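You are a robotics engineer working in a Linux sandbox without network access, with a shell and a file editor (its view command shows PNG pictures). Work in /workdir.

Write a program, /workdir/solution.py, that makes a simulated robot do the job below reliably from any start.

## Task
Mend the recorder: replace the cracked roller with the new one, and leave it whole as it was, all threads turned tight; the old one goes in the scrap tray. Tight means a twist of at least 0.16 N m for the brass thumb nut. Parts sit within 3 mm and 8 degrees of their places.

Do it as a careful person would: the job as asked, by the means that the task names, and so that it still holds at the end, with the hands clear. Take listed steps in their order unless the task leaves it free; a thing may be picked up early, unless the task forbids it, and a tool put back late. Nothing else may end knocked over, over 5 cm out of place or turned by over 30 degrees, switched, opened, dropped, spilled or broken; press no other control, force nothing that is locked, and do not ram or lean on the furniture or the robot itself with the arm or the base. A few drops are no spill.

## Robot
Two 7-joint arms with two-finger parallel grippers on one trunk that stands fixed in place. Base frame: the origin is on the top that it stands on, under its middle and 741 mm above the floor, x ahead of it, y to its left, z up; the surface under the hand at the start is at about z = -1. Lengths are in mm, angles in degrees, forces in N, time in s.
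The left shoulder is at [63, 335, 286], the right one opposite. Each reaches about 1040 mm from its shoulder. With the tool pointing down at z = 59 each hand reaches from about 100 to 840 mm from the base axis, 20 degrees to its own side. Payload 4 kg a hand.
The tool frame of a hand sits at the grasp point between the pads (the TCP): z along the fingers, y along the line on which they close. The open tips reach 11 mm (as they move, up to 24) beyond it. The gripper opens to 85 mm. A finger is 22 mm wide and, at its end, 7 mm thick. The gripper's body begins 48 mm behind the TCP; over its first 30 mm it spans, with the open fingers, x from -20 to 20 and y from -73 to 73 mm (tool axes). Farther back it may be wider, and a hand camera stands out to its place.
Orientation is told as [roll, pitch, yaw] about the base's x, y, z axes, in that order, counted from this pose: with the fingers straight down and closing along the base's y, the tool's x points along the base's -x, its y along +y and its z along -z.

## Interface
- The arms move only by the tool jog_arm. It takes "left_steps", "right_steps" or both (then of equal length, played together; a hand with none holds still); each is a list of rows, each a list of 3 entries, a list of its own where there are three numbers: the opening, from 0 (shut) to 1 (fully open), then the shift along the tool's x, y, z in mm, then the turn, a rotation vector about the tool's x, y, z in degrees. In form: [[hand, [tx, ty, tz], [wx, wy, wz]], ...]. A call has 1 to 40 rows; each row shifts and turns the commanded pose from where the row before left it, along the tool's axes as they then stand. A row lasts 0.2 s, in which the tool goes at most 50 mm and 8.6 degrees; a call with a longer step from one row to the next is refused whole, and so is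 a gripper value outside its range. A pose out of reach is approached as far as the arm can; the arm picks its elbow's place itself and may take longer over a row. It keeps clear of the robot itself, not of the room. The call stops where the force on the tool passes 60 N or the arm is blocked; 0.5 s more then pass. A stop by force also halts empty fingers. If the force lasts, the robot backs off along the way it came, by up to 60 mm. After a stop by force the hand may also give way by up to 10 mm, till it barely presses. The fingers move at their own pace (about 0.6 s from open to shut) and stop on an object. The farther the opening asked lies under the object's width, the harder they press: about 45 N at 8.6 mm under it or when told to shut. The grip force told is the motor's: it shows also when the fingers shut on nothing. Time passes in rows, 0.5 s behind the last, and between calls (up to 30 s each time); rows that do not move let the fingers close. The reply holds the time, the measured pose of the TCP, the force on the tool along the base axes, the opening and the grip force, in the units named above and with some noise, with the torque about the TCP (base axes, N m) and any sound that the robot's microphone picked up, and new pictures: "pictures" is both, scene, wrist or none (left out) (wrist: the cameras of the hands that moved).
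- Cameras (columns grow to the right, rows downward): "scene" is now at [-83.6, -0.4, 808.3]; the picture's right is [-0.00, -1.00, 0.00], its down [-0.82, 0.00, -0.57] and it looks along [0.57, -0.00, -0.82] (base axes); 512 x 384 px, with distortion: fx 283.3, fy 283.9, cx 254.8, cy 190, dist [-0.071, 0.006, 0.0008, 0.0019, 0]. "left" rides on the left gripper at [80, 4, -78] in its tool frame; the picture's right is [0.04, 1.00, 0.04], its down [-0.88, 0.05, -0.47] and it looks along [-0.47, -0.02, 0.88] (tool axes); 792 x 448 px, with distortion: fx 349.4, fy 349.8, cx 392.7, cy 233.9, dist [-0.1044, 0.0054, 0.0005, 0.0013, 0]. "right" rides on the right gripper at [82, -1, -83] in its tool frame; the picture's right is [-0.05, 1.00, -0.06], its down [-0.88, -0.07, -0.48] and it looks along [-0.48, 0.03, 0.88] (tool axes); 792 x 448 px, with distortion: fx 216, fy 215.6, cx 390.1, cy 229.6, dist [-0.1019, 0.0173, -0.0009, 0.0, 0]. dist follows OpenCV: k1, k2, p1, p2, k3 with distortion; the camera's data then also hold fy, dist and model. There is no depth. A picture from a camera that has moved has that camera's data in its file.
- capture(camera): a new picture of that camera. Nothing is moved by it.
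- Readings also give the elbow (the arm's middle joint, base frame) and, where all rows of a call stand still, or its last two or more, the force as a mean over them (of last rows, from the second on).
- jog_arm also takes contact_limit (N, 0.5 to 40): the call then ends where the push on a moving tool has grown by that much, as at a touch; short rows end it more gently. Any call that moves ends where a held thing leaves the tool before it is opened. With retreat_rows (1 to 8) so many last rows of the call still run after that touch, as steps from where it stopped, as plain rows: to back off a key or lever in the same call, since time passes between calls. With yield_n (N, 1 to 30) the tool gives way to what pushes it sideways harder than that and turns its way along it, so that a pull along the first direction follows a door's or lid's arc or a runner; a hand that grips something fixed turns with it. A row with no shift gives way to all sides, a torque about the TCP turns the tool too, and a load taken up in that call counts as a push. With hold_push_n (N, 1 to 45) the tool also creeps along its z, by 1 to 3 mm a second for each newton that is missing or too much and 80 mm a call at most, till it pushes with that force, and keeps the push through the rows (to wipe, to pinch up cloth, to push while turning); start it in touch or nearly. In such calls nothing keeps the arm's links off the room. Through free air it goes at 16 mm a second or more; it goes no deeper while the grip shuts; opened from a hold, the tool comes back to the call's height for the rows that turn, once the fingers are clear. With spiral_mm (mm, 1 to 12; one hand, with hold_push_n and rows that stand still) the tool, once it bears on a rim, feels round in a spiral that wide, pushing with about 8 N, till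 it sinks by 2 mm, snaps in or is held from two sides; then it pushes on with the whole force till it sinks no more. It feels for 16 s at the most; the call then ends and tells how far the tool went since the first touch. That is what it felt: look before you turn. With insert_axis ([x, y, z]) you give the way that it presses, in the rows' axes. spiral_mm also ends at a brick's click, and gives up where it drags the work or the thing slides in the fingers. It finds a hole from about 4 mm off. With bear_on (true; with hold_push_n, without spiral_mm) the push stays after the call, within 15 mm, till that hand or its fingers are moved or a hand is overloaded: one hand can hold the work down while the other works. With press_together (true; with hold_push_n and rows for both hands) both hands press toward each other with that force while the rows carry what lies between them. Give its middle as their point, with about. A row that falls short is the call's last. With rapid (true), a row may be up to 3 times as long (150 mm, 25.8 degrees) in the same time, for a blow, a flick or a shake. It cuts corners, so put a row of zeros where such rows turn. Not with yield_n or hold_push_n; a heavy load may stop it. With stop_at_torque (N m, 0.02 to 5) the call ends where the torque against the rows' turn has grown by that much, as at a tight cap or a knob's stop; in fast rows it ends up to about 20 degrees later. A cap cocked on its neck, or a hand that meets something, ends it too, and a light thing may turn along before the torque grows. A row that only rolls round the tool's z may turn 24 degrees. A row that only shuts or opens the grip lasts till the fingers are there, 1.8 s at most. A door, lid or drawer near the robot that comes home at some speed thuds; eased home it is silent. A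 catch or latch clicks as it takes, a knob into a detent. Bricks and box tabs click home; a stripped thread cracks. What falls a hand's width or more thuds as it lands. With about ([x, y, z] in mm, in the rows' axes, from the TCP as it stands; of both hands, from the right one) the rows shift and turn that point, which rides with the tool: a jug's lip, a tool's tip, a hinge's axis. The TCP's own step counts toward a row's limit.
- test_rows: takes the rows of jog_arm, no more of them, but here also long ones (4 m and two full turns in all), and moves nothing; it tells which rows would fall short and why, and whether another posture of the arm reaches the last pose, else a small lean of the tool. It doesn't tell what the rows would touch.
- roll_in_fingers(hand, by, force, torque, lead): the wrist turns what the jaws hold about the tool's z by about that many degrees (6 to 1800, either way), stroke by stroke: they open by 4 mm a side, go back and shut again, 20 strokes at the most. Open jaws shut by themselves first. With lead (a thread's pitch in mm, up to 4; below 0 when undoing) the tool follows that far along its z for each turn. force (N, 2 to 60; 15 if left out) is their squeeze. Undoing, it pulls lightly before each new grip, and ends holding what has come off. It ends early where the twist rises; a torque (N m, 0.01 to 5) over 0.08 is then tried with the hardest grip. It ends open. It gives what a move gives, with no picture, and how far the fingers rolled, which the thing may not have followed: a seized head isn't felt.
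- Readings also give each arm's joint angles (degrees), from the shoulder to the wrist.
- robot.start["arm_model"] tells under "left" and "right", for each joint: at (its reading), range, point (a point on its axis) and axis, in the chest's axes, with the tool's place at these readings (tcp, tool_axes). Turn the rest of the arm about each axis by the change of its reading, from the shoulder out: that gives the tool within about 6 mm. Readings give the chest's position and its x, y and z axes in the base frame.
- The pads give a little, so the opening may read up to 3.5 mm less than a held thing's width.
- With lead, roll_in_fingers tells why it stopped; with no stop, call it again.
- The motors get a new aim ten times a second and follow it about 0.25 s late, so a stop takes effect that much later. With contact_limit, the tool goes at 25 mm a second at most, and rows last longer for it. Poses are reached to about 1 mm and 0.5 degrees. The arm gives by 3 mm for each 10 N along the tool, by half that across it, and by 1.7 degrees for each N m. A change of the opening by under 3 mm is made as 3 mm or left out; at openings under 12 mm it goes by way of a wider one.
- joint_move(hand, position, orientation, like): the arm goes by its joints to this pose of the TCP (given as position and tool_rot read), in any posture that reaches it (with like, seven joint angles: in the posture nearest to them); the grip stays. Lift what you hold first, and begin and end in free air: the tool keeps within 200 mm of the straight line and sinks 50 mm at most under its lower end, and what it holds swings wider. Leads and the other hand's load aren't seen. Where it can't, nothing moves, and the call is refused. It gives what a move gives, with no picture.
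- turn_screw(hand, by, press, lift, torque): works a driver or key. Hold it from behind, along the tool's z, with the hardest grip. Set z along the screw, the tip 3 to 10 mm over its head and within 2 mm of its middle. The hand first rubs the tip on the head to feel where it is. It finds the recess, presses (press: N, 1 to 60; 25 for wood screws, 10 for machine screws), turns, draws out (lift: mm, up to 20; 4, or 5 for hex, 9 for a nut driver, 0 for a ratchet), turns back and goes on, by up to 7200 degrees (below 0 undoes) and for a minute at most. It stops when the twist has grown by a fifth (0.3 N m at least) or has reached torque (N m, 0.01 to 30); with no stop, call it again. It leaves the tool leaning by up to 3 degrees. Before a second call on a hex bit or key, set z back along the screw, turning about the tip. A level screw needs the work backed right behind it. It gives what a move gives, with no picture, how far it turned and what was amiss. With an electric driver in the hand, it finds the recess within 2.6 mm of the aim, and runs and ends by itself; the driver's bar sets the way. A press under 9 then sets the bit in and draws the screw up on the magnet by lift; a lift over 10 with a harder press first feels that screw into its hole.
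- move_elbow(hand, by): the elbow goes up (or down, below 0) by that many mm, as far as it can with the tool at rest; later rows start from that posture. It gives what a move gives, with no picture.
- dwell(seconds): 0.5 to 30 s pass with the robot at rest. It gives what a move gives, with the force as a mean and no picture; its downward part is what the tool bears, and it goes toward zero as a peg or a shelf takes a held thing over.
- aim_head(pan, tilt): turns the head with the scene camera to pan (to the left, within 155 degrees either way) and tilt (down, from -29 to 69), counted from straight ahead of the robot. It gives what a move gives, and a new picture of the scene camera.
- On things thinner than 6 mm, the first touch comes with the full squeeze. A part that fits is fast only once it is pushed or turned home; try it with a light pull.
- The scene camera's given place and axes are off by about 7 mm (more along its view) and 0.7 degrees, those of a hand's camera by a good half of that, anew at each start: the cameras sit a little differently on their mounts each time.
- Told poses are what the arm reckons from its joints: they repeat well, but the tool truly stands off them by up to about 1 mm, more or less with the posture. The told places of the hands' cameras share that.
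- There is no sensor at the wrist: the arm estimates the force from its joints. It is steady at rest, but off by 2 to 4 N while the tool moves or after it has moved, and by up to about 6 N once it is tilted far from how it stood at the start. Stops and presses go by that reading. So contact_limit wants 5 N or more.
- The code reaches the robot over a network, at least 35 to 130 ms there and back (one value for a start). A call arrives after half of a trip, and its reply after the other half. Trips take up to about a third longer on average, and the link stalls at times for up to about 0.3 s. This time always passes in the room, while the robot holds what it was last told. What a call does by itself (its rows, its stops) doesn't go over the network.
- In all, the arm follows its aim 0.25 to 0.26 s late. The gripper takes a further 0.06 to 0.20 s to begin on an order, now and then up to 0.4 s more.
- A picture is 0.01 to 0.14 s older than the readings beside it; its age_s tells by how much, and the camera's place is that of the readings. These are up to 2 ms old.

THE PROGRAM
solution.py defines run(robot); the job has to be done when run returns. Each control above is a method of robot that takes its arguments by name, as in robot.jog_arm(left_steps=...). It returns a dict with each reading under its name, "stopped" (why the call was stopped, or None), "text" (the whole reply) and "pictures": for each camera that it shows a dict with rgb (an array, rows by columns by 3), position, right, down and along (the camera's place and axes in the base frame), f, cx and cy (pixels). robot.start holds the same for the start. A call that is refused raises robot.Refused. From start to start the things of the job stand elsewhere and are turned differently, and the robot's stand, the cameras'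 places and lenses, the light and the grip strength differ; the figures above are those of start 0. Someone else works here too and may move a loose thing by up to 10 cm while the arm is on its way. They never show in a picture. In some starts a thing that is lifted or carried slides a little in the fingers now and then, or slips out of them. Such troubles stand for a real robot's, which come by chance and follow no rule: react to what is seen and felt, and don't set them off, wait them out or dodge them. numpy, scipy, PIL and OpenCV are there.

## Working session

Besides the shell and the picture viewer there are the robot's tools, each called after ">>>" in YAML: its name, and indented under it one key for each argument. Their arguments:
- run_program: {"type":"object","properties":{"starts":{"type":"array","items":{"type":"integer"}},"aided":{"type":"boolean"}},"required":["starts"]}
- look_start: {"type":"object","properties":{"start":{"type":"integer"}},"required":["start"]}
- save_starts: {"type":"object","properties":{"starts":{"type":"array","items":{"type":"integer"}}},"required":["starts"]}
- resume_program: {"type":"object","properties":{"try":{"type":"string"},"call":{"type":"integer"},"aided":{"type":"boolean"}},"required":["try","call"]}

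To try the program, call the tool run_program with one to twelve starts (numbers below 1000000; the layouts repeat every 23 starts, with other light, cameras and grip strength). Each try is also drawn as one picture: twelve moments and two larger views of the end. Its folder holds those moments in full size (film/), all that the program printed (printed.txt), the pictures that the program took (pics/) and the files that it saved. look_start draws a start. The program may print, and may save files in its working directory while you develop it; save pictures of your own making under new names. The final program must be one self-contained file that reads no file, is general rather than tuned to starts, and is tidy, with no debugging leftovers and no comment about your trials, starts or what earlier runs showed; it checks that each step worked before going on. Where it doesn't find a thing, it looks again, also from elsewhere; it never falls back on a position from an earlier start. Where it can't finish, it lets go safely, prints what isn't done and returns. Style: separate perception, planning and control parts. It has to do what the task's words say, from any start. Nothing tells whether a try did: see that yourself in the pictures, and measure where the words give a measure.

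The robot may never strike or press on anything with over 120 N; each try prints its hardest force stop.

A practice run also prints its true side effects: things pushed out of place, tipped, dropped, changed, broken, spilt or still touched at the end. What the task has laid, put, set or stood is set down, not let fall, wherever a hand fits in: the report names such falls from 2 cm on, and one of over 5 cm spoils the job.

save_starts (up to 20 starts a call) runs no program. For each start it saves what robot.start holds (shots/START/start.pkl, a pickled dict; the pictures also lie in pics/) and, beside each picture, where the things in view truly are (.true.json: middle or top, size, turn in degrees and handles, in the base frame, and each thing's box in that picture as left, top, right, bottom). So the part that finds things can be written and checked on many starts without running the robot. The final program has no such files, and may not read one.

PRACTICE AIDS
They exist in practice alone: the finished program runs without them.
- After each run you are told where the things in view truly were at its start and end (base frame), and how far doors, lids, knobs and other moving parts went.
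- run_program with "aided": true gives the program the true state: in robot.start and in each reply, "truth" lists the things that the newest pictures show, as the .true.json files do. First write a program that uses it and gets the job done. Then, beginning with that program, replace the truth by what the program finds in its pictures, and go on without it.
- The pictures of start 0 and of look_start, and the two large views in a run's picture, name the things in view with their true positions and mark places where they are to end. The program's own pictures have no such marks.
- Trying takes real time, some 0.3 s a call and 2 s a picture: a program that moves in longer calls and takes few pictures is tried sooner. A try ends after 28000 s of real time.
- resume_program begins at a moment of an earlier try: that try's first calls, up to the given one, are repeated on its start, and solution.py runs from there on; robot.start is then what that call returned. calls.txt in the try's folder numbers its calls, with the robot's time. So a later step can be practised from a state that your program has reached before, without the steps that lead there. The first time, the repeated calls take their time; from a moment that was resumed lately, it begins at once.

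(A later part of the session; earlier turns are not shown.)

```bash
cd /workdir && cat dev/src/b_perception.py
```

```text
# ======================================================================================================================
# Perception
# ======================================================================================================================

class View:
    """A picture with the place and the lens of its camera."""

    def __init__(self, picture, tool=np.eye(3), bias=0.0):
        self.rgb = np.asarray(picture["rgb"], np.float32)
        self.tool = tool
        self.told_position = np.array(picture["position"], float) - bias
        self.told_axes = Rotation.from_matrix([picture["right"], picture["down"], picture["along"]]).as_matrix()
        self.focal = np.array([picture["f"], picture.get("fy", picture["f"])], float)
        self.centre = np.array([picture["cx"], picture["cy"]], float)
        self.dist = np.array(picture.get("dist", np.zeros(5)), float)
        self.mount(np.zeros(6))

    def mount(self, error):
        """Corrects the camera's told pose by a shift and a turn in the tool's axes."""
        self.position = self.told_position + self.tool @ error[:3]
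        self.axes = self.told_axes @ Rotation.from_rotvec(self.tool @ error[3:], degrees=True).as_matrix().T
        return self

    def project(self, points):
        """The pixels of base points; those outside the lens's field land far off the picture."""
        seen = (np.asarray(points, float) - self.position) @ self.axes.T
        depth = np.maximum(seen[..., 2], 1.0)
        x, y = seen[..., 0] / depth, seen[..., 1] / depth
        k1, k2, p1, p2, k3 = self.dist
        r = x * x + y * y
        gain = 1 + r * (k1 + r * (k2 + r * k3))
        bent = np.stack([x * gain + 2 * p1 * x * y + p2 * (r + 2 * x * x),
                         y * gain + p1 * (r + 2 * y * y) + 2 * p2 * x * y], -1)
        in_field = (r < 9) & (1 + r * (3 * k1 + r * (5 * k2 + r * 7 * k3)) > 0.1)
        return np.where(in_field[..., None], bent * self.focal + self.centre, -1000.0)

    def sees(self, points):
        pixels = self.project(points)
        return np.all((pixels >= 1) & (pixels <= np.array(self.rgb.shape[1::-1]) - 2), -1)

    def sample(self, points, image=None):
        """The picture's values at a two-dimensional array of base points."""
        pixels = self.project(points).astype(np.float32)
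        return cv2.remap(self.rgb if image is None else image, pixels, None, cv2.INTER_LINEAR,
                         borderMode=cv2.BORDER_REPLICATE)


def tones(rgb):
    """Brightness, redness and yellowness as logarithms, so that the light's strength and cast only add to them."""
    r, g, b = np.moveaxis(np.log(np.asarray(rgb, np.float32) + 8.0), -1, 0)
    return np.stack([(r + 2 * g + b) / 4, 2 * (r - g), 2 * (g - b)], -1)


def deviation(seen, usual):
    """How far seen tones lie from a somewhat weaker or stronger copy of the usual ones."""
    gain = np.clip(seen @ usual / (usual @ usual + 1e-6), 0.55, 1.7)
    return np.linalg.norm(seen - gain[..., None] * usual, axis=-1)


def resembles(seen, colour):
    """Whether seen tones can be this colour, under another light and with another saturation."""
    usual = tones(colour)
    return (abs(seen[..., 0] - usual[0]) < 1.0) & (deviation(seen[..., 1:], usual[1:]) < 0.65)


def matches(view, area, sketch, half, yaws, scale, least):
    """The frames within an area (a Grid) at which a sketch of this half size fits the picture, best first."""
    reach = scale * np.hypot(*half)
    patch = Grid(area.frame, reach, reach, area.step)
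    points = Grid(area.frame, *((area.half + patch.half) * area.step), area.step).points()
    plan = tones(view.sample(points))
    plan[~view.sees(points)] = np.median(plan, (0, 1))
    layers = []
    for yaw in yaws:
        u, v, _ = np.moveaxis(Frame(area.frame.origin, yaw, scale).to_local(patch.points()), -1, 0)
        inside = ((abs(u) < half[0]) & (abs(v) < half[1])).astype(np.float32)
        model = cv2.GaussianBlur(tones(sketch(u, v)), (0, 0), 0.8)
        model = (model - model[inside > 0].mean(0)) * inside[..., None]
        sums = [cv2.matchTemplate(layer, inside, cv2.TM_CCORR) for layer in cv2.split(plan)]
        spread = cv2.matchTemplate((plan ** 2).sum(-1), inside, cv2.TM_CCORR) - sum(s * s for s in sums) / inside.sum()
        energy = (model ** 2).sum()
        layers.append(cv2.matchTemplate(plan, model, cv2.TM_CCORR) / np.sqrt(np.maximum(spread, 0.3 * energy) * energy))
    scores, turns = np.max(layers, 0), np.argmax(layers, 0)
    for _ in range(12):
        _, score, _, pixel = cv2.minMaxLoc(scores)
        if score < least:
            return
        DEBUG['score'] = score  #DEV
        yield Frame(area.point(pixel), yaws[turns[pixel[::-1]]], scale)
        cv2.circle(scores, pixel, int(min(half) / area.step), -1, -1)


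def canvas(u, colour):
    return np.full(u.shape + (3,), colour, np.float32)


def sketch_recorder(u, v):
    sketch = canvas(u, (100, 100, 105))
    sketch[(abs(u) < 132) & (abs(v) < 100)] = (190, 185, 180)
    for middle, colour in ((70, (160, 160, 160)), (-70, (160, 140, 130))):
        reel = np.hypot(u - middle, v + 43)
        sketch[reel < 50], sketch[reel < 20], sketch[reel < 7] = colour, 200, 70
    for left, right, colour in ((-128, -84, (215, 190, 135)), (78, 90, (160, 55, 45)), (115, 127, 60)):
        sketch[(u > left) & (u < right) & (abs(v - 69) < 15)] = colour
    sketch[(abs(u) < 66) & (abs(v - 55) < 27)] = 50
    sketch[(abs(u) < 35) & (abs(v - 55) < 12)] = 80
    return sketch


def stripes(u, v, blur):
    """How much of each point the cover's four stripes take up, when seen with this blur."""
    def band(x, half):
        return (np.tanh((x + half) / blur) - np.tanh((x - half) / blur)) / 2
    return band(u, STRIPE_END) * sum(band(v - k * STRIPE_PITCH, 1.1) for k in (-1.5, -0.5, 0.5, 1.5))


def sketch_cover(u, v):
    return canvas(u, 55) + 100 * stripes(u, v, 0.8)[..., None]


def find_recorder(view, area):
    """The recorder's rough frame within an area at about its deck's height, or None."""
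    for body in matches(view, area, sketch_recorder, (150, 115), range(0, 360, 4), USUAL_SCALE, 0.5):
        return Frame(body.at(0, -BODY_V, 30), body.yaw, body.scale)


def find_stripes(view, guess, radius, turn):
    """The corners of the cover's striped field, within a radius and a turn of a guess of its frame, or None."""
    yaws = guess.yaw + np.arange(-turn, turn + 1, 3)
    area = Grid(Frame(guess.origin), radius, radius, 1)
    rough = next(matches(view, area, sketch_cover, (41, 19), yaws, guess.scale, 0.45), None)
    if rough is None:
        return None
    field = Grid(rough, STRIPE_END + 4, 17, 0.5)
    light = view.sample(field.points()).min(-1).ravel()
    u, v = field.u.ravel(), field.v.ravel()

    def warp(p):
        return np.eye(2) + p[2:6].reshape(2, 2) / 30

    def misfit(p):
        pattern = stripes(*warp(p) @ [u - p[0], v - p[1]], p[6])
        terms = np.column_stack([pattern, pattern * u, pattern * u * u, pattern * v, np.ones_like(u), u, v])
        return terms @ np.linalg.lstsq(terms, light, rcond=None)[0] - light

    fit = least_squares(misfit, [0, 0, 0, 0, 0, 0, 1.5], max_nfev=40)
    DEBUG['var'] = fit.fun.var() / light.var()  #DEV
    if fit.fun.var() > 0.25 * light.var() or not view.sees(field.points()).all():
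        return None
    corners = np.linalg.solve(warp(fit.x), STRIPE_CORNERS[:, :2].T).T + fit.x[:2]
    return rough.to_base(np.c_[corners, np.zeros(4)])


def find_cover(views, guess, radius, turn):
    """The frame of the cover's top, within a radius and a turn of a guess, or None."""
    found = [find_stripes(view, guess, radius, turn) for view in views]
    if any(corners is None for corners in found):
        return None

    def frame(p):
        return Frame(p[:3], p[3], guess.scale, p[4])

    def offsets(p):
        return np.ravel([view.project(frame(p).to_base(STRIPE_CORNERS)) - view.project(corners)
                         for view, corners in zip(views, found)])

    fit = least_squares(offsets, np.r_[found[0].mean(0), guess.yaw, 0])
    return frame(fit.x) if abs(fit.fun).max() < 4 else None


def calibrate(views, guess, doubt):
    """A hand camera's mounting error, the cover's frame and the number of views that agree on them.

    doubt tells by how much the guess of the frame may be off in x, y, z, yaw and scale."""
    prior = best = np.r_[np.zeros(6), guess.origin, guess.yaw, guess.scale]
    spread = np.r_[4, 4, 6, 0.5, 0.5, 0.5, doubt]

    def offsets(p):
        corners = Frame(p[6:9], *p[9:]).to_base(STRIPE_CORNERS)
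        return np.reshape([view.mount(p[:6]).project(corners) - pixels for view, pixels in sightings], (-1, 8))

    for radius in (20, 5):
        found = [find_stripes(view.mount(best[:6]), Frame(best[6:9], *best[9:]), radius, 3) for view in views]
        sightings = [(view, view.project(corners)) for view, corners in zip(views, found) if corners is not None]
        best = least_squares(lambda p: np.r_[offsets(p).ravel(), 0.3 * (p - prior) / spread], best,
                             loss="soft_l1" if radius > 5 else "cauchy", f_scale=0.6).x
    DEBUG['off'] = abs(offsets(best)).max(1)  #DEV
    return best[:6], Frame(best[6:9], *best[9:]), int(np.sum(abs(offsets(best)).max(1) < 2))


def follow_recorder(view, guess, first_view, first_frame):
    """The recorder's frame, from where the meter and the keys now are against an earlier view of them, or None."""
    def find(mark):
        def sketch(u, v):
            return first_view.sample(first_frame.to_base(np.dstack([u, v, 0 * u]) + mark))
        area = Grid(Frame(guess.to_base(mark), guess.yaw), 18, 18, 0.25)
        return next(matches(view, area, sketch, (20, 20), [guess.yaw], guess.scale, 0.75), None)

    meter, keys = map(find, DECK_MARKS)
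    if meter and keys and abs(level_distance(meter.origin, keys.origin) - level_distance(*guess.to_base(DECK_MARKS))) < 2:
        middle = Frame((meter.origin + keys.origin) / 2, bearing(keys.origin - meter.origin), guess.scale)
        return Frame(middle.to_base(-DECK_MARKS.mean(0)), middle.yaw, middle.scale)


class Patch:
    """The piece of a picture around a round part, explained as body, hub, bore, shading, shadow and ground."""

    def __init__(self, view, part, place, slack=0.0):
        sight = view.position - place.origin
        self.part, self.screen = part, Frame.along(place.origin, sight, place.scale)
        self.range = np.linalg.norm(sight) / place.scale
        pixel = self.range / view.focal[0]
        size = np.hypot(part.radius, part.height / 2) + 1.5 + 2 * pixel + 2 * slack
        grid = Grid(self.screen, size, size, max(0.7 * pixel, 0.6))
        near = np.hypot(grid.u, grid.v) < size
        seen = tones(view.sample(grid.points()))
        if slack:
            seen = cv2.GaussianBlur(seen, (0, 0), 0.8 * slack / grid.step)
            near[::2], near[:, ::2] = False, False
        self.tones, self.spots = seen[near], np.column_stack([grid.u[near], grid.v[near]])
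        self.extents = CIRCLE[:, :2] @ self.spots.T
        self.sectors = np.maximum(1 - abs(wrap(bearing(self.spots.T)[:, None] - np.arange(0, 360, 20))) / 20, 0)
        self.blur = np.hypot(0.1 + 1.2 * pixel, slack)
        self.whole = view.sees(grid.points()[near]).all()

    def outside(self, place, radius, *levels):
        """How far each spot lies outside the part's circles of this radius and what is between them."""
        rims = self.screen.to_local(place.to_base(np.vstack([radius * CIRCLE + level * UP for level in levels])))
        outline = (CIRCLE[:, :2] @ (rims[:, :2] / (1 - rims[:, 2:] / self.range)).T).max(1, keepdims=True)
        return (self.extents - outline).max(0)[:, None]

    def facing(self, place):
        return place.axes[2] @ self.screen.axes[2]

    def explain(self, place):
        """The tones of the regions with the part at this place, and what that leaves unexplained."""
        front = np.copysign(self.part.height / 2, self.facing(place))
        margins = [self.outside(place, radius, front) for radius in (BORE_RADIUS, HUB_RADIUS, self.part.radius)]
        margins.append(self.outside(place, self.part.radius, front, -0.8 * front))  # the far edge is chamfered
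        bore, hub, face, body = (1 - np.tanh(np.array(margins) / self.blur)) / 2
        side, shadow = body - face, (1 - body) * np.exp(-np.maximum(margins[3], 0) / 3)
        terms = np.hstack([body - hub, hub - bore, bore, (1 - body) * self.sectors,
                           shadow, side, side * self.spots, face * self.spots])
        contrast = self.tones - self.tones.mean(0)
        stiffness = np.full((3, terms.shape[1]), 0.1)
        stiffness[1:, -6:] = 1e9  # shadow and shading change the brightness alone
        fitted = np.transpose([np.linalg.solve(terms.T @ terms + np.diag(row), terms.T @ channel)
                               for row, channel in zip(stiffness, contrast.T)])
        return fitted[:-6] + self.tones.mean(0), (terms @ fitted - contrast).ravel() / np.linalg.norm(contrast)

    def shows_bore(self, place):
        _, hub, bore, *_ = self.explain(place)[0]
        return bore[0] < hub[0] - 0.25

    def shows_part(self, place):
        (body, hub, _, *ground), rest = self.explain(place)
        usual = tones(self.part.hub_colour) - tones(self.part.colour)
        outline = np.mean(np.linalg.norm(ground - body, axis=1) > 0.15)
        face_fits = deviation(hub - body, usual) < 0.9 and (self.part is CAP or self.shows_bore(place))
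        DEBUG.setdefault('part', []).append(np.r_[body - tones(self.part.colour), deviation(body[1:], tones(self.part.colour)[1:]), deviation(hub - body, usual), rest @ rest, outline, _[0] - hub[0], self.facing(place)])  #DEV
        return (self.whole and rest @ rest < 0.3 and outline > 0.65 and resembles(body, self.part.colour)
                and (face_fits or abs(self.facing(place)) < 0.6))


def fit_part(patches, place, freedom=5, steps=20):
    """Improves a guess of a round part's frame in so many of x, y, z and its two tilts. Gives the misfit too."""
    def moved(change):
        change = np.r_[change, np.zeros(5 - freedom)]
        return Frame.along(place.origin + change[:3], np.r_[change[3:], 10] @ place.axes, place.scale)

    def misfit(change):
        return np.concatenate([patch.explain(moved(change))[1] for patch in patches])

    fit = least_squares(misfit, np.zeros(freedom), bounds=(-8, 8), x_scale=3, xtol=1e-3, max_nfev=steps)
    return 2 * fit.cost / len(patches), moved(fit.x)


def measure_part(views, part, guess):
    """The frame of a round part that lies, any way up, within a few mm of a guess, or None."""
    def refine(place, freedom):
        return fit_part([Patch(view, part, place) for view in views], place, freedom)

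    coarse = [Patch(view, part, guess, slack=1.2) for view in views]
    _, guess = fit_part(coarse, guess, 3, 10)
    starts = [Frame.along(guess.origin, axis, guess.scale) for axis in (*CIRCLE[:16:4], *(CIRCLE[::8] + UP))]
    upright_misfit, upright = refine(guess, 3)
    misfit, place = refine(min((fit_part(coarse, start, steps=6) for start in starts), key=lambda fit: fit[0])[1], 5)
    if abs(place.axes[2, 2]) > 0.93 or misfit > 0.9 * upright_misfit:
        place = upright
    patches = [Patch(view, part, place) for view in views]
    DEBUG['part'] = []; DEBUG['place'] = place; [patch.shows_part(place) for patch in patches]; DEBUG['parts'] = np.array(DEBUG['part'])  #DEV
    if not all(patch.shows_part(place) for patch in patches):
        return None
    sense = place.axes[2, 2]
    if part is CAP:  # it alone has a top and an underside
        patch = max(patches, key=lambda each: abs(each.facing(place)))
        sense = patch.facing(place) * (-1 if patch.shows_bore(place) else 1)
    return Frame.along(place.origin, np.copysign(1, sense) * place.axes[2], place.scale)


def blobs(view, part, grid):
    """How much each point of a grid stands out from its surroundings, in the size and the colours of a part."""
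    def ring(image, share):
        offsets = np.round(share * part.radius * CIRCLE[::4, :2] / grid.step).astype(int)
        return np.array([np.roll(image, offset, (0, 1)) for offset in offsets])

    plan = cv2.GaussianBlur(tones(view.sample(grid.points())), (0, 0), 0.5)
    alike = (resembles(plan, part.colour) | resembles(plan, part.hub_colour)) & view.sees(grid.points())
    contrasts = np.sort(np.linalg.norm(ring(plan, 0.6)[:, None] - ring(plan, 1.6), axis=-1), axis=1)
    return np.mean(np.tanh(2 * contrasts[:, 1]) * ring(alike, 0.6), axis=0)


def find_part(views, part, levels, possible):
    """The frame of a round part, or None. levels are Grids, one above the other; possible tells where it can lie."""
    points = np.array([grid.points() for grid in levels])
    scores = np.array([np.min([blobs(view, part, grid) for view in views], axis=0) for grid in levels]) * possible(points)
    DEBUG['tried'] = []  #DEV
    for _ in range(8):
        peak = np.unravel_index(scores.argmax(), scores.shape)
        if scores[peak] < 0.1:
            break
        place = measure_part(views, part, Frame(points[peak], scale=levels[0].frame.scale))
        DEBUG['tried'].append((scores[peak], points[peak], DEBUG['place'], DEBUG['parts'], bool(place)))  #DEV
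        if place and possible(place.origin):
            return place
        scores[np.linalg.norm((points - points[peak]) * [1, 1, 0.5], axis=-1) < part.radius] = 0
    return None


def find_slab(view, area, half, colour, scale):
    """The frame of a thing with a plain oblong outline, the tray or the wooden block, or None."""
    def sketch(u, v):
        return np.where(((abs(u) < half[0]) & (abs(v) < half[1]))[..., None], colour, MAT_COLOUR)

    for frame in matches(view, area, sketch, np.add(half, 9), range(0, 180, 6), scale, 0.55):
        inside = Grid(frame, *half, 4).points()
        if view.sees(inside).all() and resembles(tones(np.median(view.sample(inside), (0, 1))), colour):
            return frame
```

```bash
cd /workdir && cat dev/src/c_planning.py dev/src/d_control.py
```

```text
# ======================================================================================================================
# Planning
# ======================================================================================================================

class Pose(NamedTuple):
    position: np.ndarray
    attitude: tuple

    def raised(self, by):
        return Pose(self.position + by * UP, self.attitude)


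def tip_length(opening):
    """How far the fingertips reach beyond the TCP."""
    return np.interp(opening, [0, 14, 22, 32, 45, 60, 85], [24.0, 24.4, 24.1, 23.3, 21.9, 18.9, 11.1])


def hand_outline(pose, opening):
    """Points on the fingers, the gripper's body and the camera."""
    inner = opening / 2
    profile = [(11, inner, 0), (11, inner + 7, 0), (11, inner + 14, 8), (11, inner + 16, 32), (20, inner + 32, 50),
               (20, 72, 80), (38, 45, 110)]
    points = [(x * half_x, side * y, up) for a, b in zip(profile, profile[1:]) for half_x, y, up in np.linspace(a, b, 4)
              for x in np.linspace(-1, 1, 7) for side in (-1, 1)]
    points += [(x, y, 88) for x in (60, 85, 110) for y in (-25, 0, 25)]
    return pose.position + (np.array(points) * [1, 1, -1] + tip_length(opening) * UP) @ tool_axes(pose.attitude).T


class Arm:
    """What one arm can reach, and where it has to go to see something."""

    def __init__(self, model, chest, camera):
        shoulder, elbow, wrist = np.array(model["point"], float)[1::2]
        self.shoulder = shoulder + chest
        self.sign = np.sign(shoulder[1])
        self.span = np.linalg.norm(elbow - shoulder) + np.linalg.norm(wrist - elbow) - 15
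        self.hand_length = np.linalg.norm(model["tcp"] - wrist)
        self.camera = camera

    def spare_reach(self, position, attitude=(0, 0, 0)):
        wrist = position - self.hand_length * tool_axes(attitude)[:, 2]
        return self.span - np.linalg.norm(wrist - self.shoulder)

    def reaches(self, pose):
        return self.spare_reach(*pose) > 0 and abs(self.twist(pose.position, pose.attitude[2])) < 140

    def easy_yaw(self, position):
        """The yaw at which the last joint stands in the middle of its range."""
        return bearing(position - self.shoulder) + 180

    def twist(self, position, yaw):
        return wrap(yaw - self.easy_yaw(position))

    def posture(self, position, yaw, elbow_out=False):
        """Rough joint angles for a pose, with the elbow up or swung outward."""
        turn, twist = -self.sign * bearing(position - self.shoulder), -self.sign * self.twist(position, yaw)
        if elbow_out:
            return [float(turn - 55), 50, -75, 95, 20, 60, float(twist)]
        return [float(turn), 30, 0, 75, 0, 75, float(twist)]

    def viewpoint(self, target, yaw, height, ahead=0.25, aside=0.0):
        """The pose in which the camera, from this height, sees the target at these slopes ahead of and beside it."""
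        camera = target + height * (UP - ahead * heading(yaw) - aside * heading(yaw + 90))
        return Pose(camera - tool_axes([0, 0, yaw]) @ self.camera, (0, 0, yaw))

    def overview(self, target, distance):
        """A pose in which the camera is aimed at the target, as steeply as the arm's reach allows."""
        yaw = self.easy_yaw(target)
        for slant in range(-5, 60, 5):
            attitude = (0, 25 + slant, yaw)
            camera = target + distance * (np.cos(np.radians(slant)) * UP + np.sin(np.radians(slant)) * heading(yaw))
            pose = Pose(camera - tool_axes(attitude) @ self.camera, attitude)
            if self.spare_reach(*pose) > 10:
                return pose


class Solid(NamedTuple):
    """An upright block with rounded corners; its frame lies in the middle of its top."""
    frame: Frame
    half: tuple = (0.0, 0.0)
    rounding: float = 0.0

    def gaps(self, points):
        local = self.frame.to_local(points)
        level = np.linalg.norm(np.maximum(abs(local[..., :2]) - self.half, 0), axis=-1) - self.rounding
        return np.maximum(level, local[..., 2])


class Bench:
    """What is known about where things are."""

    BUILT_IN = [((0, BODY_V, DECK_W), (138, 105), 3),  # case
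                ((70, -98, -23), (0, 0), 60), ((-70, -98, -23), (0, 0), 60),  # reels
                ((102, 15, -29), (25, 15), 1),  # keys
                ((-25, -8, -24), (12, 5), 2), ((16, -14, -22), (0, 0), 2),  # heads and capstan
                *(((*part.seat[:2], part.post), (0, 0), 3) for part in (*NUTS, CAP))]

    def __init__(self, recorder):
        self.recorder = recorder
        self.fitted = {*NUTS, COVER, CAP, SPACER, OLD_ROLLER}
        self.loose = {}
        self.tray = self.block = None
        self.mat = Grid(Frame(recorder.at(0, -30, MAT_W), recorder.yaw), 360, 125, 4)
        self.bare = np.zeros(self.mat.u.shape, bool)

    scale = property(lambda self: self.recorder.scale)
    mat_z = property(lambda self: self.recorder.at(0, 0, MAT_W)[2])
    safe_z = property(lambda self: self.recorder.at(0, 0, 62)[2])

    def seat(self, part):
        return Frame(self.recorder.to_base(part.seat), self.recorder.yaw, self.scale)

    def place(self, part):
        return self.seat(part) if part in self.fitted else self.loose.get(part)

    def standing(self, part, point, yaw=None):
        """The frame that a part has when it stands on the mat at this point."""
        top = at_height(point, self.mat_z + part.height * self.scale)
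        return Frame(top, self.recorder.yaw if yaw is None else yaw, self.scale)

    def near_block(self, part, point):
        return self.block is not None and Solid(self.block, BLOCK_HALF).gaps(at_height(point, self.mat_z)) < part.radius + 2

    def solids(self, but=None):
        solids = [Solid(Frame(self.recorder.to_base(top), self.recorder.yaw, self.scale), *shape)
                  for top, *shape in self.BUILT_IN]
        solids += [Solid(self.place(part), (part.stretch, 0), part.radius) for part in {*self.fitted, *self.loose} - {but}]
        for frame, half, height in ((self.tray, np.add(TRAY_HALF, 3), TRAY_HEIGHT), (self.block, BLOCK_HALF, BLOCK_HEIGHT),
                                    (self.block, (1, 1), PIN_HEIGHT)):
            if frame:
                solids.append(Solid(Frame(at_height(frame.origin, self.mat_z + height), frame.yaw, frame.scale), half, 1))
        return solids

    def gaps(self, points, but=None):
        return np.min([solid.gaps(points) for solid in self.solids(but)], 0)

    def room(self, pose, opening, but=None):
        """The least gap between the hand and the things around it."""
        return self.gaps(hand_outline(pose, opening), but).min()

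    def in_sight(self, eye, points):
        """Whether the recorder's case leaves points at the height of the mat visible."""
        share = (self.recorder.at(0, 0, DECK_W)[2] - points[..., 2:]) / (eye[2] - points[..., 2:])
        case = self.solids()[0]
        return (case.gaps(points) > 0) & (case.gaps(points + 0.99 * share * (eye - points)) > 0)

    def map_mat(self, view):
        points = self.mat.points()
        near = np.linalg.norm(points - view.position, axis=-1) < 1.5 * (view.position[2] - self.mat_z)
        self.bare |= (resembles(tones(view.sample(points)), MAT_COLOUR) & view.sees(points) & near
                      & self.in_sight(view.position, points))

    def opening(self, part):
        return 2 * part.radius * self.scale + (18 if part is COVER else 10)

    def grasp(self, part, top, yaw):
        """The upright pose that holds a part with its top here."""
        return Pose(top + (tip_length(2 * part.radius) - part.depth * self.scale) * UP, (0, 0, yaw))

    def seat_grasp(self, part):
        return self.grasp(part, self.seat(part).origin, self.recorder.yaw + (0 if part is COVER else 120))

    def can_work(self, arm, point):
        return arm.spare_reach(at_height(point, self.safe_z)) > 0

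    def best_grasp(self, arm, part):
        """The grasp on a loose part that leaves the hand most room and the camera a view, or None."""
        place, opening = self.loose[part], self.opening(part)

        def merit(pose, lifted):
            eye = pose.position + tool_axes(pose.attitude) @ arm.camera + 35 * UP
            rim = place.origin + (part.radius + 3) * np.array([heading(angle) for angle in range(0, 360, 45)])
            hidden = place.origin[2] < self.mat_z + 40 and not self.in_sight(eye, rim).all()
            room = self.room(pose, opening, part)
            if room > 0.5 and arm.reaches(pose):
                return min(room, 5) - 0.8 * lifted - 3 * hidden - abs(arm.twist(pose.position, pose.attitude[2])) / 200
            return -np.inf

        options = [(self.grasp(part, place.origin, yaw).raised(lifted), lifted)
                   for yaw in ([place.yaw] if part is COVER else range(0, 360, 10)) for lifted in (0, 2, 4)]
        best = max(options, key=lambda option: merit(*option))
        return best[0] if np.isfinite(merit(*best)) else None

    def free_place(self, part, arms, grasp_at=None):
        """The nearest place on the bare mat where these arms can set the part down and take it up again, or None."""
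        size = 2 * (np.array([part.radius, part.radius + part.stretch]) + 14) / self.mat.step
        bare = cv2.morphologyEx(self.bare.astype(np.uint8), cv2.MORPH_CLOSE, np.ones((3, 3)))
        points = self.mat.points()[cv2.erode(bare, np.ones(size.astype(int)), borderValue=0) > 0]
        ends = [points + side * part.stretch * heading(self.recorder.yaw) for side in (-1, 0, 1)]
        points = points[np.min([self.gaps(end, part) for end in ends], 0) > part.radius + (8 if part is COVER else 24)]
        for point in sorted(points, key=lambda p: level_distance(p, self.recorder.at(50 * arms[0].sign, 30))):
            place = self.standing(part, point)
            poses = [grasp_at(place.origin)] if grasp_at else []
            poses += [self.grasp(part, place.origin, place.yaw + turn) for turn in ([0] if part is COVER else [0, 90])]
            if (all(self.can_work(arm, point) for arm in arms)
                    and all(self.room(pose, self.opening(part), part) > 8 for pose in poses)):
                return place


# ======================================================================================================================
# Control
# ======================================================================================================================

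class Trouble(Exception):
    """A step that could not be done."""


class Lost(Exception):
    """The part is no longer in the fingers."""


class Hand:
    """Moves and senses with one arm."""

    def __init__(self, robot, side, readings):
        self.robot, self.side, self.readings = robot, side, readings
        self.opening = min(self.width, FULL_OPENING)
        self.mount, self.bias, self.tare, self.strain = np.zeros(6), np.zeros(3), np.zeros(3), np.zeros(3)
        self.held_width = None
        camera = self.axes.T @ (self.look().position - self.position)
        self.arm = Arm(robot.start["arm_model"][side], np.array(readings["chest position"], float), camera)
        self.rest = Pose(np.array([430.0, 450.0 * self.arm.sign, 380.0]), (0, 0, 180))

    def reading(self, name):
        return np.array(self.readings[f"{self.side}_{name}"], float)

    position = property(lambda self: self.reading("position") - self.bias)
    attitude = property(lambda self: self.reading("tool_rot"))
    pose = property(lambda self: Pose(self.position, self.attitude))
    axes = property(lambda self: tool_axes(self.attitude))
    force = property(lambda self: self.reading("wrist_force") - self.tare)
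    width = property(lambda self: float(self.reading("grip_width")))

    def note(self, reply):
        self.readings.update(reply)
        if self.held_width and self.width < self.held_width - 3:
            self.held_width = None
            raise Lost
        return reply

    def look(self):
        return View(self.robot.capture(camera=self.side)["pictures"][self.side], self.axes, self.bias).mount(self.mount)

    def row(self, shift=(0, 0, 0), turn=(0, 0, 0)):
        return [float(self.opening / FULL_OPENING), [float(x) for x in shift], [float(x) for x in turn]]

    def jog(self, rows, **options):
        for first in range(0, len(rows), 40):
            reply = self.note(self.robot.jog_arm(**{f"{self.side}_steps": rows[first:first + 40]}, **options))
            if reply["stopped"]:
                break
        return reply

    def turn_to(self, position, attitude):
        """The change of attitude toward a pose, the way round that keeps the last joint in its range."""
        turn = np.subtract(attitude, self.attitude)
        turn[2] = (self.arm.twist(position, attitude[2]) + self.arm.easy_yaw(position)
                   - self.arm.twist(self.position, self.attitude[2]) - self.arm.easy_yaw(self.position))
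        return turn

    def move(self, position, attitude, step=40.0):
        """Goes straight through free air to a pose."""
        start, turn, shift = self.attitude, self.turn_to(position, attitude), position - self.position
        count = int(max(np.linalg.norm(shift) / step, np.linalg.norm(turn) / 8)) + 1
        axes = [tool_axes(start + turn * k / count) for k in range(count + 1)]
        rows = [self.row(a.T @ shift / count, Rotation.from_matrix(a.T @ b).as_rotvec(degrees=True))
                for a, b in zip(axes, axes[1:])]
        reply = self.jog(rows + [self.row()])
        if np.linalg.norm(self.position - position) > 10:
            raise Trouble(f"the {self.side} hand fell short of its goal ({reply['stopped'] or 'out of reach'})")

    def settle(self, position, attitude):
        """Goes to a nearby pose as exactly as the arm can: its aim moves in steps of 1 mm and half a degree."""
        for _ in range(3):
            shift, turn = position - self.position, wrap(attitude - self.attitude)
            if max(abs(shift)) < 0.6 and max(abs(turn)) < 0.45:
                break
            self.move(self.position + np.round(shift), self.attitude + np.round(2 * turn) / 2)

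    def repose(self, position, attitude, elbow_out=False):
        """Goes to a pose by the joints, which also sets the elbow."""
        self.note(self.robot.joint_move(hand=self.side, position=[float(x) for x in position],
                                        orientation=[float(x) for x in wrap(np.array(attitude))],
                                        like=self.arm.posture(position, attitude[2], elbow_out)))

    def set_elbow(self, z):
        self.note(self.robot.move_elbow(hand=self.side, by=float(z - self.reading("elbow")[2])))

    def withdraw(self):
        if np.linalg.norm(self.position - self.rest.position) > 20:
            self.rise_to(min(self.rest.position[2], self.position[2] + 140))
            self.repose(*self.rest)

    def shift(self, vector, step=40.0, **options):
        count = int(np.linalg.norm(vector) / step) + 1
        return self.jog([self.row(self.axes.T @ vector / count)] * count, **options)

    def roll(self, angle, step=23.5, **options):
        """Turns about the tool's z; a positive angle does a thread up."""
        count = int(abs(angle) / step) + 1
        return self.jog([self.row(turn=(0, 0, angle / count))] * count, **options)

    def rise_to(self, z, step=40.0):
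        if z > self.position[2] + 1:
            self.shift((z - self.position[2]) * UP, step)

    def feel_to(self, z, step=1.5):
        """Goes up or down to z or till it meets something; tells whether it did. A touch has to be felt twice."""
        stop = np.inf
        while self.shift((z - self.position[2]) * UP, step, contact_limit=6)["stopped"]:
            if abs(self.position[2] - stop) < 0.5:
                return True
            stop, step = self.position[2], min(step, 1.5)
        return False

    def grip(self, opening):
        self.opening, self.held_width = float(np.clip(opening, 0, FULL_OPENING)), None
        self.jog([self.row()] * 2)

    def seize(self, width, squeeze=5.0):
        """Shuts on a thing of this width; tells whether it is there."""
        self.grip(width - squeeze)
        if abs(self.width - width) < 2.5:
            self.held_width = self.width
        return self.held_width is not None

    def zero_force(self):
        self.jog([self.row()] * 3)
        self.tare, self.strain = self.reading("wrist_force"), np.zeros(3)

    def bear(self, load, sound=None):
        """Presses down on something firm with this load, or pulls on it below 0, and keeps side forces off it.

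        Tells whether it gave way first or made the sound."""
        inward, start = heading(bearing(self.arm.shoulder - self.position)), self.position
        for _ in range(24):
            if self.force[2] / load > 1:
                break
            step = 0.25 * at_height(self.force, 0) - 2.5 * np.sign(load) * (UP - 0.25 * inward)
            self.strain += step
            reply = self.shift(step, 2.5)
            if abs(self.position[2] - start[2]) > 5 or f"heard: {sound}" in reply["text"]:
                return True
        return False

    def ease(self):
        """Takes the load off again."""
        self.shift(-self.strain, 8)
        self.strain = np.zeros(3)
```

```bash
cd /workdir && cat dev/src/e_job.py
```

```text
# ======================================================================================================================
# The job
# ======================================================================================================================

class Repair:
    """The steps of the repair, each with its check."""

    # Yaw from the recorder's, height, and slopes ahead and aside of the views that set up a hand's camera.
    COVER_VIEWS = [(70, 150, 0.25, -0.3), (20, 150, 0.25, 0.4), (20, 145, 0.25, -0.4), (65, 145, 0.7, 0.0),
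                   (110, 145, 0.6, 0.0), (160, 145, 0.25, 0.4), (160, 150, 0.25, -0.4), (110, 145, 0.25, 0.3)]
    SURVEY = [(-240, -50), (-160, 80), (0, 90), (240, -40), (160, 80), (-380, -50), (380, -40), (0, -190)]

    def __init__(self, robot):
        self.robot = robot
        readings = dict(robot.start)
        self.hands = [Hand(robot, side, readings) for side in ("left", "right")]
        self.bench = None
        self.deck_views = {}

    # Getting about

    def other(self, hand):
        return self.hands[hand is self.hands[0]]

    def nearer_hand(self, point):
        return max(self.hands, key=lambda hand: hand.arm.spare_reach(point))

    def able_hands(self, *points):
        return [hand for hand in self.hands if all(self.bench.can_work(hand.arm, point) for point in points)]

    def travel(self, hand, pose):
        """Takes the hand to a pose: straight if that way is clear, else over the top of everything."""
        self.other(hand).withdraw()
        shift, turn = pose.position - hand.position, hand.turn_to(*pose)
        way = [Pose(hand.position + k * shift, hand.attitude + k * turn) for k in np.linspace(0, 1, 25)]
        if hand.held_width or min(self.bench.room(stage, hand.opening) for stage in way) < 10:
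            hand.rise_to(self.bench.safe_z)
            hand.move(*pose.raised(max(self.bench.safe_z - pose.position[2], 0)))
        if np.linalg.norm(pose.position - hand.position) > 2 or max(abs(hand.turn_to(*pose))) > 2:
            hand.move(*pose)

    # Finding things

    def spot_recorder(self):
        area = Grid(Frame([550, 0, 90]), 550, 300, 4)
        recorder = find_recorder(View(self.robot.capture(camera="scene")["pictures"]["scene"]), area)
        for pan, tilt in ((0, 45), (25, 50), (-25, 50)):
            recorder = recorder or find_recorder(View(self.robot.aim_head(pan=pan, tilt=tilt)["pictures"]["scene"]), area)
        if recorder is None:
            raise Trouble("the recorder is not to be seen")
        return recorder

    def get_bearings(self):
        """Finds the recorder, feels its height, sets up both hand cameras on its cover and maps the mat."""
        for hand in self.hands:
            hand.withdraw()
        self.bench = bench = Bench(self.spot_recorder())
        left, right = self.hands
        for turn, height in ((105, 220), (75, 200), (120, 240)):
            self.travel(left, left.arm.viewpoint(bench.recorder.origin, bench.recorder.yaw + turn, height))
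            first_view = left.look()
            if cover := find_cover(first_view, bench.recorder, 55, 9):
                break
        else:
            raise Trouble("the head cover is not to be seen")
        bench.recorder = cover
        left.grip(0)
        self.travel(left, Pose(cover.origin + 50 * UP, (0, 0, cover.yaw + 90)))
        if not left.feel_to(cover.origin[2], 1.0):
            raise Trouble("the head cover is not to be felt")
        bench.recorder = Frame(at_height(cover.origin, left.position[2] - tip_length(0)), cover.yaw, cover.scale)
        left.rise_to(bench.safe_z)

        left.mount, recorder, count = calibrate([first_view, *self.view_cover(left)], bench.recorder, [20, 20, 0.05, 5, 0.1])
        if count < 4:
            raise Trouble("the views of the head cover do not agree")
        self.bench = Bench(recorder)
        self.deck_views[left] = self.view_deck(left), recorder
        DEV.frame('recorder', recorder, left.mount, count)  #DEV
        self.survey(recorder.at(240, -40, MAT_W))
        right.mount, seen, count = calibrate(self.view_cover(right), recorder, [0.7, 0.7, 0.05, 0.3, 0.002])
        right.bias = seen.origin - recorder.origin
        DEV.frame('right', seen, right.mount, count)  #DEV
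        self.deck_views[right] = self.deck_views[left]
        self.survey(recorder.at(-240, -50, MAT_W))

    def view_cover(self, hand):
        views, recorder = [], self.bench.recorder
        hand.grip(FULL_OPENING)
        for turn, *place in self.COVER_VIEWS:
            pose = hand.arm.viewpoint(recorder.origin, recorder.yaw + turn, *place)
            if hand.arm.reaches(pose):
                self.travel(hand, pose)
                views.append(hand.look())
        return views

    def view_deck(self, hand):
        recorder = self.bench.recorder
        self.travel(hand, hand.arm.viewpoint(recorder.at(0, 15, DECK_W), recorder.yaw + 100, 185))
        return hand.look()

    def check_recorder(self, hand):
        """Measures anew where the recorder stands; gives the last view of its deck."""
        for _ in range(5):
            view = self.view_deck(hand)
            guess = self.bench.recorder
            found = follow_recorder(view, guess, *self.deck_views[hand])
            self.bench.recorder = found or Frame(at_height((rough := self.spot_recorder()).origin, guess.origin[2]),
                                                 rough.yaw, guess.scale)
            DEV.frame('follow ' + hand.side, self.bench.recorder, found and found.origin - guess.origin)  #DEV
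            if found and level_distance(found.origin, guess.origin) < 2:
                return view
        raise Trouble("the recorder cannot be placed again")

    def survey(self, point, hand=None):
        """Looks at the mat around a point, and notes its bare places, the tray and the block."""
        bench, point = self.bench, at_height(point, self.bench.mat_z)
        hand = hand or self.nearer_hand(point)
        hand.rise_to(bench.safe_z)
        self.travel(hand, hand.arm.overview(point, 290))
        view = hand.look()
        bench.map_mat(view)
        area = Grid(Frame(point + 15 * UP), 170, 170, 2)
        bench.tray = find_slab(view, area, TRAY_HALF, TRAY_COLOUR, 1) or bench.tray
        area = Grid(Frame(point + BLOCK_HEIGHT * UP), 130, 130, 1.5)
        bench.block = bench.block or find_slab(view, area, BLOCK_HALF, WOOD_COLOUR, bench.scale)
        DEV.slabs(bench)  #DEV
        return view

    def surveys(self, near=None):
        """Views of ever more of the table, the first of them around a point."""
        if near is not None:
            yield self.survey(near), near
        for u, v in self.SURVEY:
            point = self.bench.recorder.at(u, v)
            yield self.survey(point), point

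    def detect(self, view, part, near, radius):
        """The frame of a loose part within a radius of a guess of its top, or None."""
        bench = self.bench
        if part is COVER:
            return find_cover(view, Frame(near, bench.loose[COVER].yaw, bench.scale), radius, 45)
        others = [bench.place(other).origin for other in {*bench.fitted, *bench.loose} - {part}]
        for top in find_parts(view, part, Grid(Frame(near), radius, radius, 1), bench.scale):
            if (all(np.linalg.norm(view.project(top) - view.project(other)) > 8 for other in others)
                    and (top[2] > bench.mat_z + 50 or bench.in_sight(view.position, top))):
                return Frame(top, bench.recorder.yaw, bench.scale)

    def search(self, part):
        bench = self.bench
        for view, point in self.surveys(bench.loose[part].origin if part in bench.loose else None):
            if found := self.detect(view, part, bench.standing(part, point).origin, 170):
                bench.loose[part] = found
                return
        raise Trouble(f"the {part.name} is nowhere to be seen")

    # Handling parts

    def take_loose(self, hand, part):
        """Looks closely at a loose part and picks it up; tells whether it has it."""
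        bench, guess = self.bench, self.bench.loose[part]
        grasp = bench.best_grasp(hand.arm, part)
        if grasp is None:
            raise Trouble(f"there is no room for the fingers at the {part.name}")
        hand.grip(bench.opening(part))
        poses = [hand.arm.viewpoint(guess.origin, grasp.attitude[2], height) for height in (135, 170, 205, 240)]
        poses = [pose for pose in poses if bench.room(pose, hand.opening) > 10 and bench.can_work(hand.arm, pose.position)]
        self.travel(hand, [*poses, grasp.raised(100)][0])
        views = [hand.look()]
        found = self.detect(views[0], part, guess.origin, 40)
        if found is None:
            DEV.say('not at its place', part)  #DEV
            self.search(part)
            return False
        bench.loose[part] = found
        if level_distance(found.origin, guess.origin) > 6:
            DEV.say('moved', part)  #DEV
            return False
        self.travel(hand, bench.grasp(part, found.origin, grasp.attitude[2]).raised(part.depth + 26))
        views.append(hand.look())
        if part is COVER:
            again = self.detect(views[1], part, found.origin, 10)
            top = found.origin if again and level_distance(again.origin, found.origin) < 2 else None
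        else:
            top = fit_part(views, part, found.origin, bench.scale)
        DEV.found(part, found, top, bench)  #DEV
        if top is None:
            return False
        bench.loose[part] = Frame(top, found.yaw, bench.scale)
        self.square = abs(top[2] - bench.standing(part, top).origin[2]) < 3.5 and not bench.near_block(part, top)
        if self.square:
            eye = views[0].position
            share = (bench.standing(part, top).origin[2] - eye[2]) / (top[2] - eye[2])
            bench.loose[part] = bench.standing(part, eye + share * (top - eye), found.yaw)
        grasp = bench.best_grasp(hand.arm, part)
        return grasp is not None and self.pick(hand, part, grasp)

    def pick(self, hand, part, grasp):
        """Comes down over a part and shuts on it; tells whether it has it."""
        hand.grip(self.bench.opening(part))
        above = grasp.raised(part.depth + 6)
        self.travel(hand, above.raised(12))
        hand.settle(*above)
        blocked = hand.feel_to(grasp.position[2], 3) and hand.position[2] > grasp.position[2] + 2.5
        if not blocked:
            hand.settle(*grasp)
        if blocked or not hand.seize(2 * part.radius * self.bench.scale):
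            DEV.say('pick failed', part, blocked, hand.width)  #DEV
            self.let_go(hand, part)
            return False
        self.sink = hand.position[2] - self.bench.place(part).origin[2]
        DEV.held('picked', hand, part)  #DEV
        return True

    def let_go(self, hand, part):
        hand.grip(self.bench.opening(part))
        hand.shift((part.depth + 14) * UP, 8)

    def lift_off(self, hand, part):
        """Draws the held part off its post."""
        top = self.bench.recorder.at(0, 0, part.post + part.height + 4)[2]
        if hand.feel_to(top + self.sink, 4):
            raise Trouble(f"the {part.name} does not come off")
        self.bench.fitted.discard(part)

    def set_down(self, hand, part, place, grasp=None):
        """Stands the held part at a place, by touch."""
        yaw = place.yaw if part is COVER else hand.arm.easy_yaw(place.origin)
        grasp = grasp or Pose(place.origin + self.sink * UP, (0, 0, yaw))
        self.travel(hand, grasp.raised(25))
        DEV.held('over the mat', hand, part)  #DEV
        if not (hand.feel_to(grasp.position[2] + 4, 5) or hand.feel_to(grasp.position[2] - 15)):
            raise Trouble("no ground")
        DEV.say('set down', part, hand.position - grasp.position)  #DEV
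        self.bench.loose[part] = place
        self.let_go(hand, part)

    def park(self, hand, part, also_for=None):
        arms = [each.arm for each in (hand, also_for) if each]
        place = self.bench.free_place(part, arms)
        if place is None:
            raise Trouble(f"there is no free place for the {part.name}")
        self.set_down(hand, part, place)

    def fetch(self, part, goal):
        """Gets a loose part squarely into a hand that reaches the goal, and gives that hand."""
        bench = self.bench
        if part not in bench.loose:
            self.search(part)
        for _ in range(10):
            spot = bench.loose[part].origin
            hands = self.able_hands(spot, goal) or self.able_hands(spot)
            if not hands:
                raise Trouble(f"the {part.name} is out of reach")
            hand = max(hands, key=lambda each: each.arm.spare_reach(spot))
            if self.take_loose(hand, part):
                square = self.square and abs(hand.position[2] - bench.grasp(part, bench.standing(part, spot).origin, 0).position[2]) < 1.5
                if square and hand in self.able_hands(goal):
                    return hand
                self.park(hand, part, None if hand in self.able_hands(goal) else self.other(hand))
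        raise Trouble(f"the {part.name} cannot be picked up")

    # Taking apart

    def stroke(self, hand, nut, sense, rise, squeeze):
        """Takes a new hold on a nut that stands so far above its seat, with the wrist wound up for a long turn."""
        position = self.bench.seat_grasp(nut).raised(rise).position
        attitude = (0, 0, hand.arm.easy_yaw(position) + sense * STROKE / 2)
        hand.grip(self.bench.opening(nut))
        hand.roll(-hand.turn_to(position, attitude)[2])
        hand.settle(position, (0, 0, hand.attitude[2]))
        if not hand.seize(2 * nut.radius * self.bench.scale, squeeze):
            raise Lost

    def unscrew(self, nut):
        hand = self.hands[0]
        if not self.pick(hand, nut, self.bench.seat_grasp(nut)):
            raise Trouble(f"the {nut.name} is not on its stud")
        for count in range(16):
            rise = min(count * STROKE / 360 * PITCH, THREAD)
            self.stroke(hand, nut, -1, rise, 5 if 0 < count < 9 else 10)
            hand.roll(-STROKE)
            DEV.nut(hand, nut, count)  #DEV
            if count >= 7:
                if not hand.feel_to(hand.position[2] + 14):
                    break
        else:
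            raise Trouble(f"the {nut.name} does not come off")
        self.bench.fitted.discard(nut)
        self.park(hand, nut)

    def take_off(self, part, hand):
        if not self.pick(hand, part, self.bench.seat_grasp(part)):
            raise Trouble(f"the {part.name} is not in its seat")
        self.lift_off(hand, part)

    def pull_cap(self):
        """Pulls the cap off with the arm slanted, for strength, while the other hand holds the recorder down."""
        bench, recorder = self.bench, self.bench.recorder
        hand = self.nearer_hand(recorder.at(CAP.seat[0] + 8, 0))
        holder, sign = self.other(hand), hand.arm.sign
        attitude = (0, SLANT, recorder.yaw + 90 - 90 * sign)

        def grasp_at(top):
            corner = tool_axes(attitude) @ [-11, 0, tip_length(2 * CAP.radius)]
            return Pose(top - 13 * UP - corner + 2 * sign * heading(recorder.yaw), attitude)

        grasp = grasp_at(bench.seat(CAP).origin)
        holder.withdraw()
        hand.grip(bench.opening(CAP))
        hand.rise_to(bench.safe_z + 60)
        hand.repose(*grasp.raised(130), elbow_out=True)
        hand.move(*grasp.raised(45))
        hand.set_elbow(500)
        hand.settle(*grasp.raised(35))
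        DEV.snap(hand)  #DEV
        if hand.feel_to(grasp.position[2], 4):
            raise Trouble("something is in the way at the cap")
        hand.settle(*grasp)

        lean = (-25 * sign, 0, recorder.yaw + 90)
        hold = Pose(recorder.at(CAP.seat[0] - 32 * sign, 29, DECK_W) - tool_axes(lean)[:, 2] * tip_length(0), lean)
        holder.grip(0)
        holder.repose(hold.position + 130 * UP - 100 * sign * heading(recorder.yaw), lean)
        holder.move(*hold.raised(65))
        holder.move(*hold.raised(20), step=10)
        holder.zero_force()
        if not holder.feel_to(hold.position[2] - 8):
            raise Trouble("the deck is not to be felt")
        DEV.say('hold', CAP, holder.position - hold.position)  #DEV
        holder.bear(33)
        hand.zero_force()
        if not hand.seize(2 * CAP.radius * bench.scale, 12):
            raise Trouble("the cap is not in its seat")
        off = hand.bear(-52, "pop")
        DEV.say('pull', CAP, off, hand.side, hand.strain)  #DEV
        if not off:
            hand.ease()
        holder.ease()
        holder.rise_to(bench.safe_z)
        holder.shift(60 * UP - 100 * sign * heading(recorder.yaw))
        holder.withdraw()
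        if not off:
            raise Trouble("the cap does not come off")
        bench.fitted.discard(CAP)
        DEV.held('pulled', hand, CAP)  #DEV
        place = bench.free_place(CAP, [hand.arm], grasp_at)
        hand.rise_to(bench.safe_z + 20)
        hand.set_elbow(700)
        self.set_down(hand, CAP, place, grasp_at(place.origin).raised(3))
        hand.withdraw()

    def scrap_old_roller(self):
        bench = self.bench
        for _ in self.surveys() if bench.tray is None else ():
            if bench.tray:
                break
        hands = self.able_hands(bench.seat(OLD_ROLLER).origin, bench.tray.origin)
        hand = hands[-1] if hands else self.hands[0]
        self.take_off(OLD_ROLLER, hand)
        if not hands:
            self.park(hand, OLD_ROLLER, self.other(hand))
            hand = self.fetch(OLD_ROLLER, bench.tray.origin)
        self.survey(bench.tray.origin + 60 * heading(hand.arm.easy_yaw(bench.tray.origin)), hand)
        place = bench.standing(OLD_ROLLER, bench.tray.origin)
        self.set_down(hand, OLD_ROLLER, Frame(place.origin + TRAY_FLOOR * UP, place.yaw, place.scale))

    # Putting together

    def gap_seen(self, hand, part, rise=0.0):
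        """How far from its seat a part seems to be."""
        seat = self.bench.seat(part)
        if part is COVER:
            found = find_cover(hand.look(), seat, 8, 3)
            top = found and found.origin
        else:
            top = fit_part([hand.look()], part, seat.origin + rise * UP, seat.scale)
        return np.inf if top is None else level_distance(top, seat.origin)

    def put_on(self, part, rise=0.0):
        """Slides a loose part down its post till it is so far above its seat; gives the hand, which still holds it."""
        bench = self.bench
        for _ in range(5):
            hand = self.fetch(part, bench.seat(part).origin)
            attitude = bench.seat_grasp(part).attitude
            if part in NUTS:
                attitude = (0, 0, hand.arm.easy_yaw(bench.seat(part).origin) + STROKE / 2)
            home = Pose(bench.seat(part).origin + (self.sink + rise) * UP, attitude)
            above = home.raised((part.post + part.height - part.seat[2]) * bench.scale + 4 - rise)
            self.travel(hand, above.raised(6))
            hand.settle(*above)
            DEV.held('over the post', hand, part)  #DEV
            touched = hand.feel_to(home.position[2] - 8)
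            DEV.say('put on', part, touched, hand.position - home.position)  #DEV
            DEV.say('gap seen', part, self.gap_seen(hand, part, rise), DEBUG['part'])  #DEV
            DEV.held('touching', hand, part)  #DEV
            if hand.position[2] > home.position[2] + 2 and self.gap_seen(hand, part, rise) > 1.5:
                hand.jog([hand.row()] * 5, hold_push_n=6, spiral_mm=3)
                touched = hand.feel_to(home.position[2] - 8)
                DEV.say('spiral', part, touched, hand.position - home.position)  #DEV
            if touched and (abs(hand.position[2] - home.position[2]) < 2 or self.gap_seen(hand, part, rise) < 1.5):
                return hand
            hand.rise_to(above.position[2], 4)
            self.park(hand, part)
            self.check_recorder(hand)
        raise Trouble(f"the {part.name} does not go on")

    def fit(self, part):
        hand = self.put_on(part)
        self.let_go(hand, part)
        self.bench.fitted.add(part)
        del self.bench.loose[part]
        self.check_recorder(hand)
        DEV.seated(part, self.bench)  #DEV

    def press_cap(self):
        hand = self.put_on(CAP, 1.0)
        hand.seize(hand.width, 12)
        hand.zero_force()
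        snapped = hand.bear(52, "snap")
        DEV.say('press', CAP, snapped, hand.force)  #DEV
        hand.ease()
        self.let_go(hand, CAP)
        self.bench.fitted.add(CAP)
        del self.bench.loose[CAP]
        self.check_recorder(self.hands[0])
        DEV.seated(CAP, self.bench)  #DEV

    def screw_on(self, nut):
        hand = self.put_on(nut, THREAD)
        hand.roll(STROKE, 12, hold_push_n=5)
        caught = hand.feel_to(hand.position[2] + 12)
        DEV.nut(hand, nut, caught)  #DEV
        if not caught:
            raise Trouble("the thread has not caught")
        self.bench.fitted.add(nut)
        del self.bench.loose[nut]
        for count in range(1, 8):
            self.stroke(hand, nut, 1, max(THREAD - count * STROKE / 360 * PITCH, 0), 3.5)
            hand.roll(STROKE)
            DEV.nut(hand, nut, count)  #DEV
        for _ in range(4):
            self.stroke(hand, nut, 1, 0, 12)
            twists = []
            while len(twists) < STROKE / 4 and np.sum(twists[-4:]) < 4 * 0.28 and np.sum(twists[-24:]) < 24 * 0.2:
                hand.roll(4)
                twists.append(hand.reading("torque")[2])
            DEV.say('twists', nut, np.array(twists[-14:]), len(twists))  #DEV
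            DEV.nut(hand, nut, 'end')  #DEV
            if len(twists) < STROKE / 4:
                break
        self.let_go(hand, nut)
        hand.withdraw()
        self.check_recorder(hand)
        DEV.seated(nut, self.bench)  #DEV

    def mend(self):
        left = self.hands[0]
        self.get_bearings()
        self.search(NEW_ROLLER)
        self.bench.loose[COVER] = spot = self.bench.free_place(COVER, [left.arm])
        self.bench.loose[COVER._replace(name="room for the cover")] = self.bench.loose.pop(COVER)
        for nut in NUTS:
            DEV.mark(self, nut.name)  #DEV
            self.unscrew(nut)
            left.withdraw()
            self.check_recorder(left)
        del self.bench.loose[COVER._replace(name="room for the cover")]
        self.take_off(COVER, left)
        self.set_down(left, COVER, spot)
        view = self.check_recorder(left)
        top = fit_part([view], CAP, self.bench.seat(CAP).origin, self.bench.scale)
        DEV.say('spindle', CAP, top is not None and self.bench.recorder.to_local(top))  #DEV
        DEV.seated(CAP, self.bench)  #DEV
        DEV.mark(self, 'pull cap')  #DEV
        self.pull_cap()
        self.check_recorder(left)
        self.take_off(SPACER, left)
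        self.park(left, SPACER)
        self.check_recorder(left)
        DEV.mark(self, 'old')  #DEV
        self.scrap_old_roller()
        DEV.mark(self, 'new')  #DEV
        self.fit(NEW_ROLLER)
        self.fit(SPACER)
        self.press_cap()
        self.fit(COVER)
        for nut in NUTS:
            DEV.mark(self, nut.name)  #DEV
            self.screw_on(nut)
        for hand in self.hands:
            hand.withdraw()


STROKE, PITCH, THREAD, SLANT = 280.0, 1.0, 5.0, 42.0


def run(robot):
    robot = DEV.attach(robot)  #DEV
    repair = Repair(robot)
    DEV.repair = repair  #DEV
    try:
        repair.mend()
    except (Trouble, Lost, robot.Refused) as trouble:
        print("Not done:", repr(trouble))
        DEV.post_mortem()  #DEV
```

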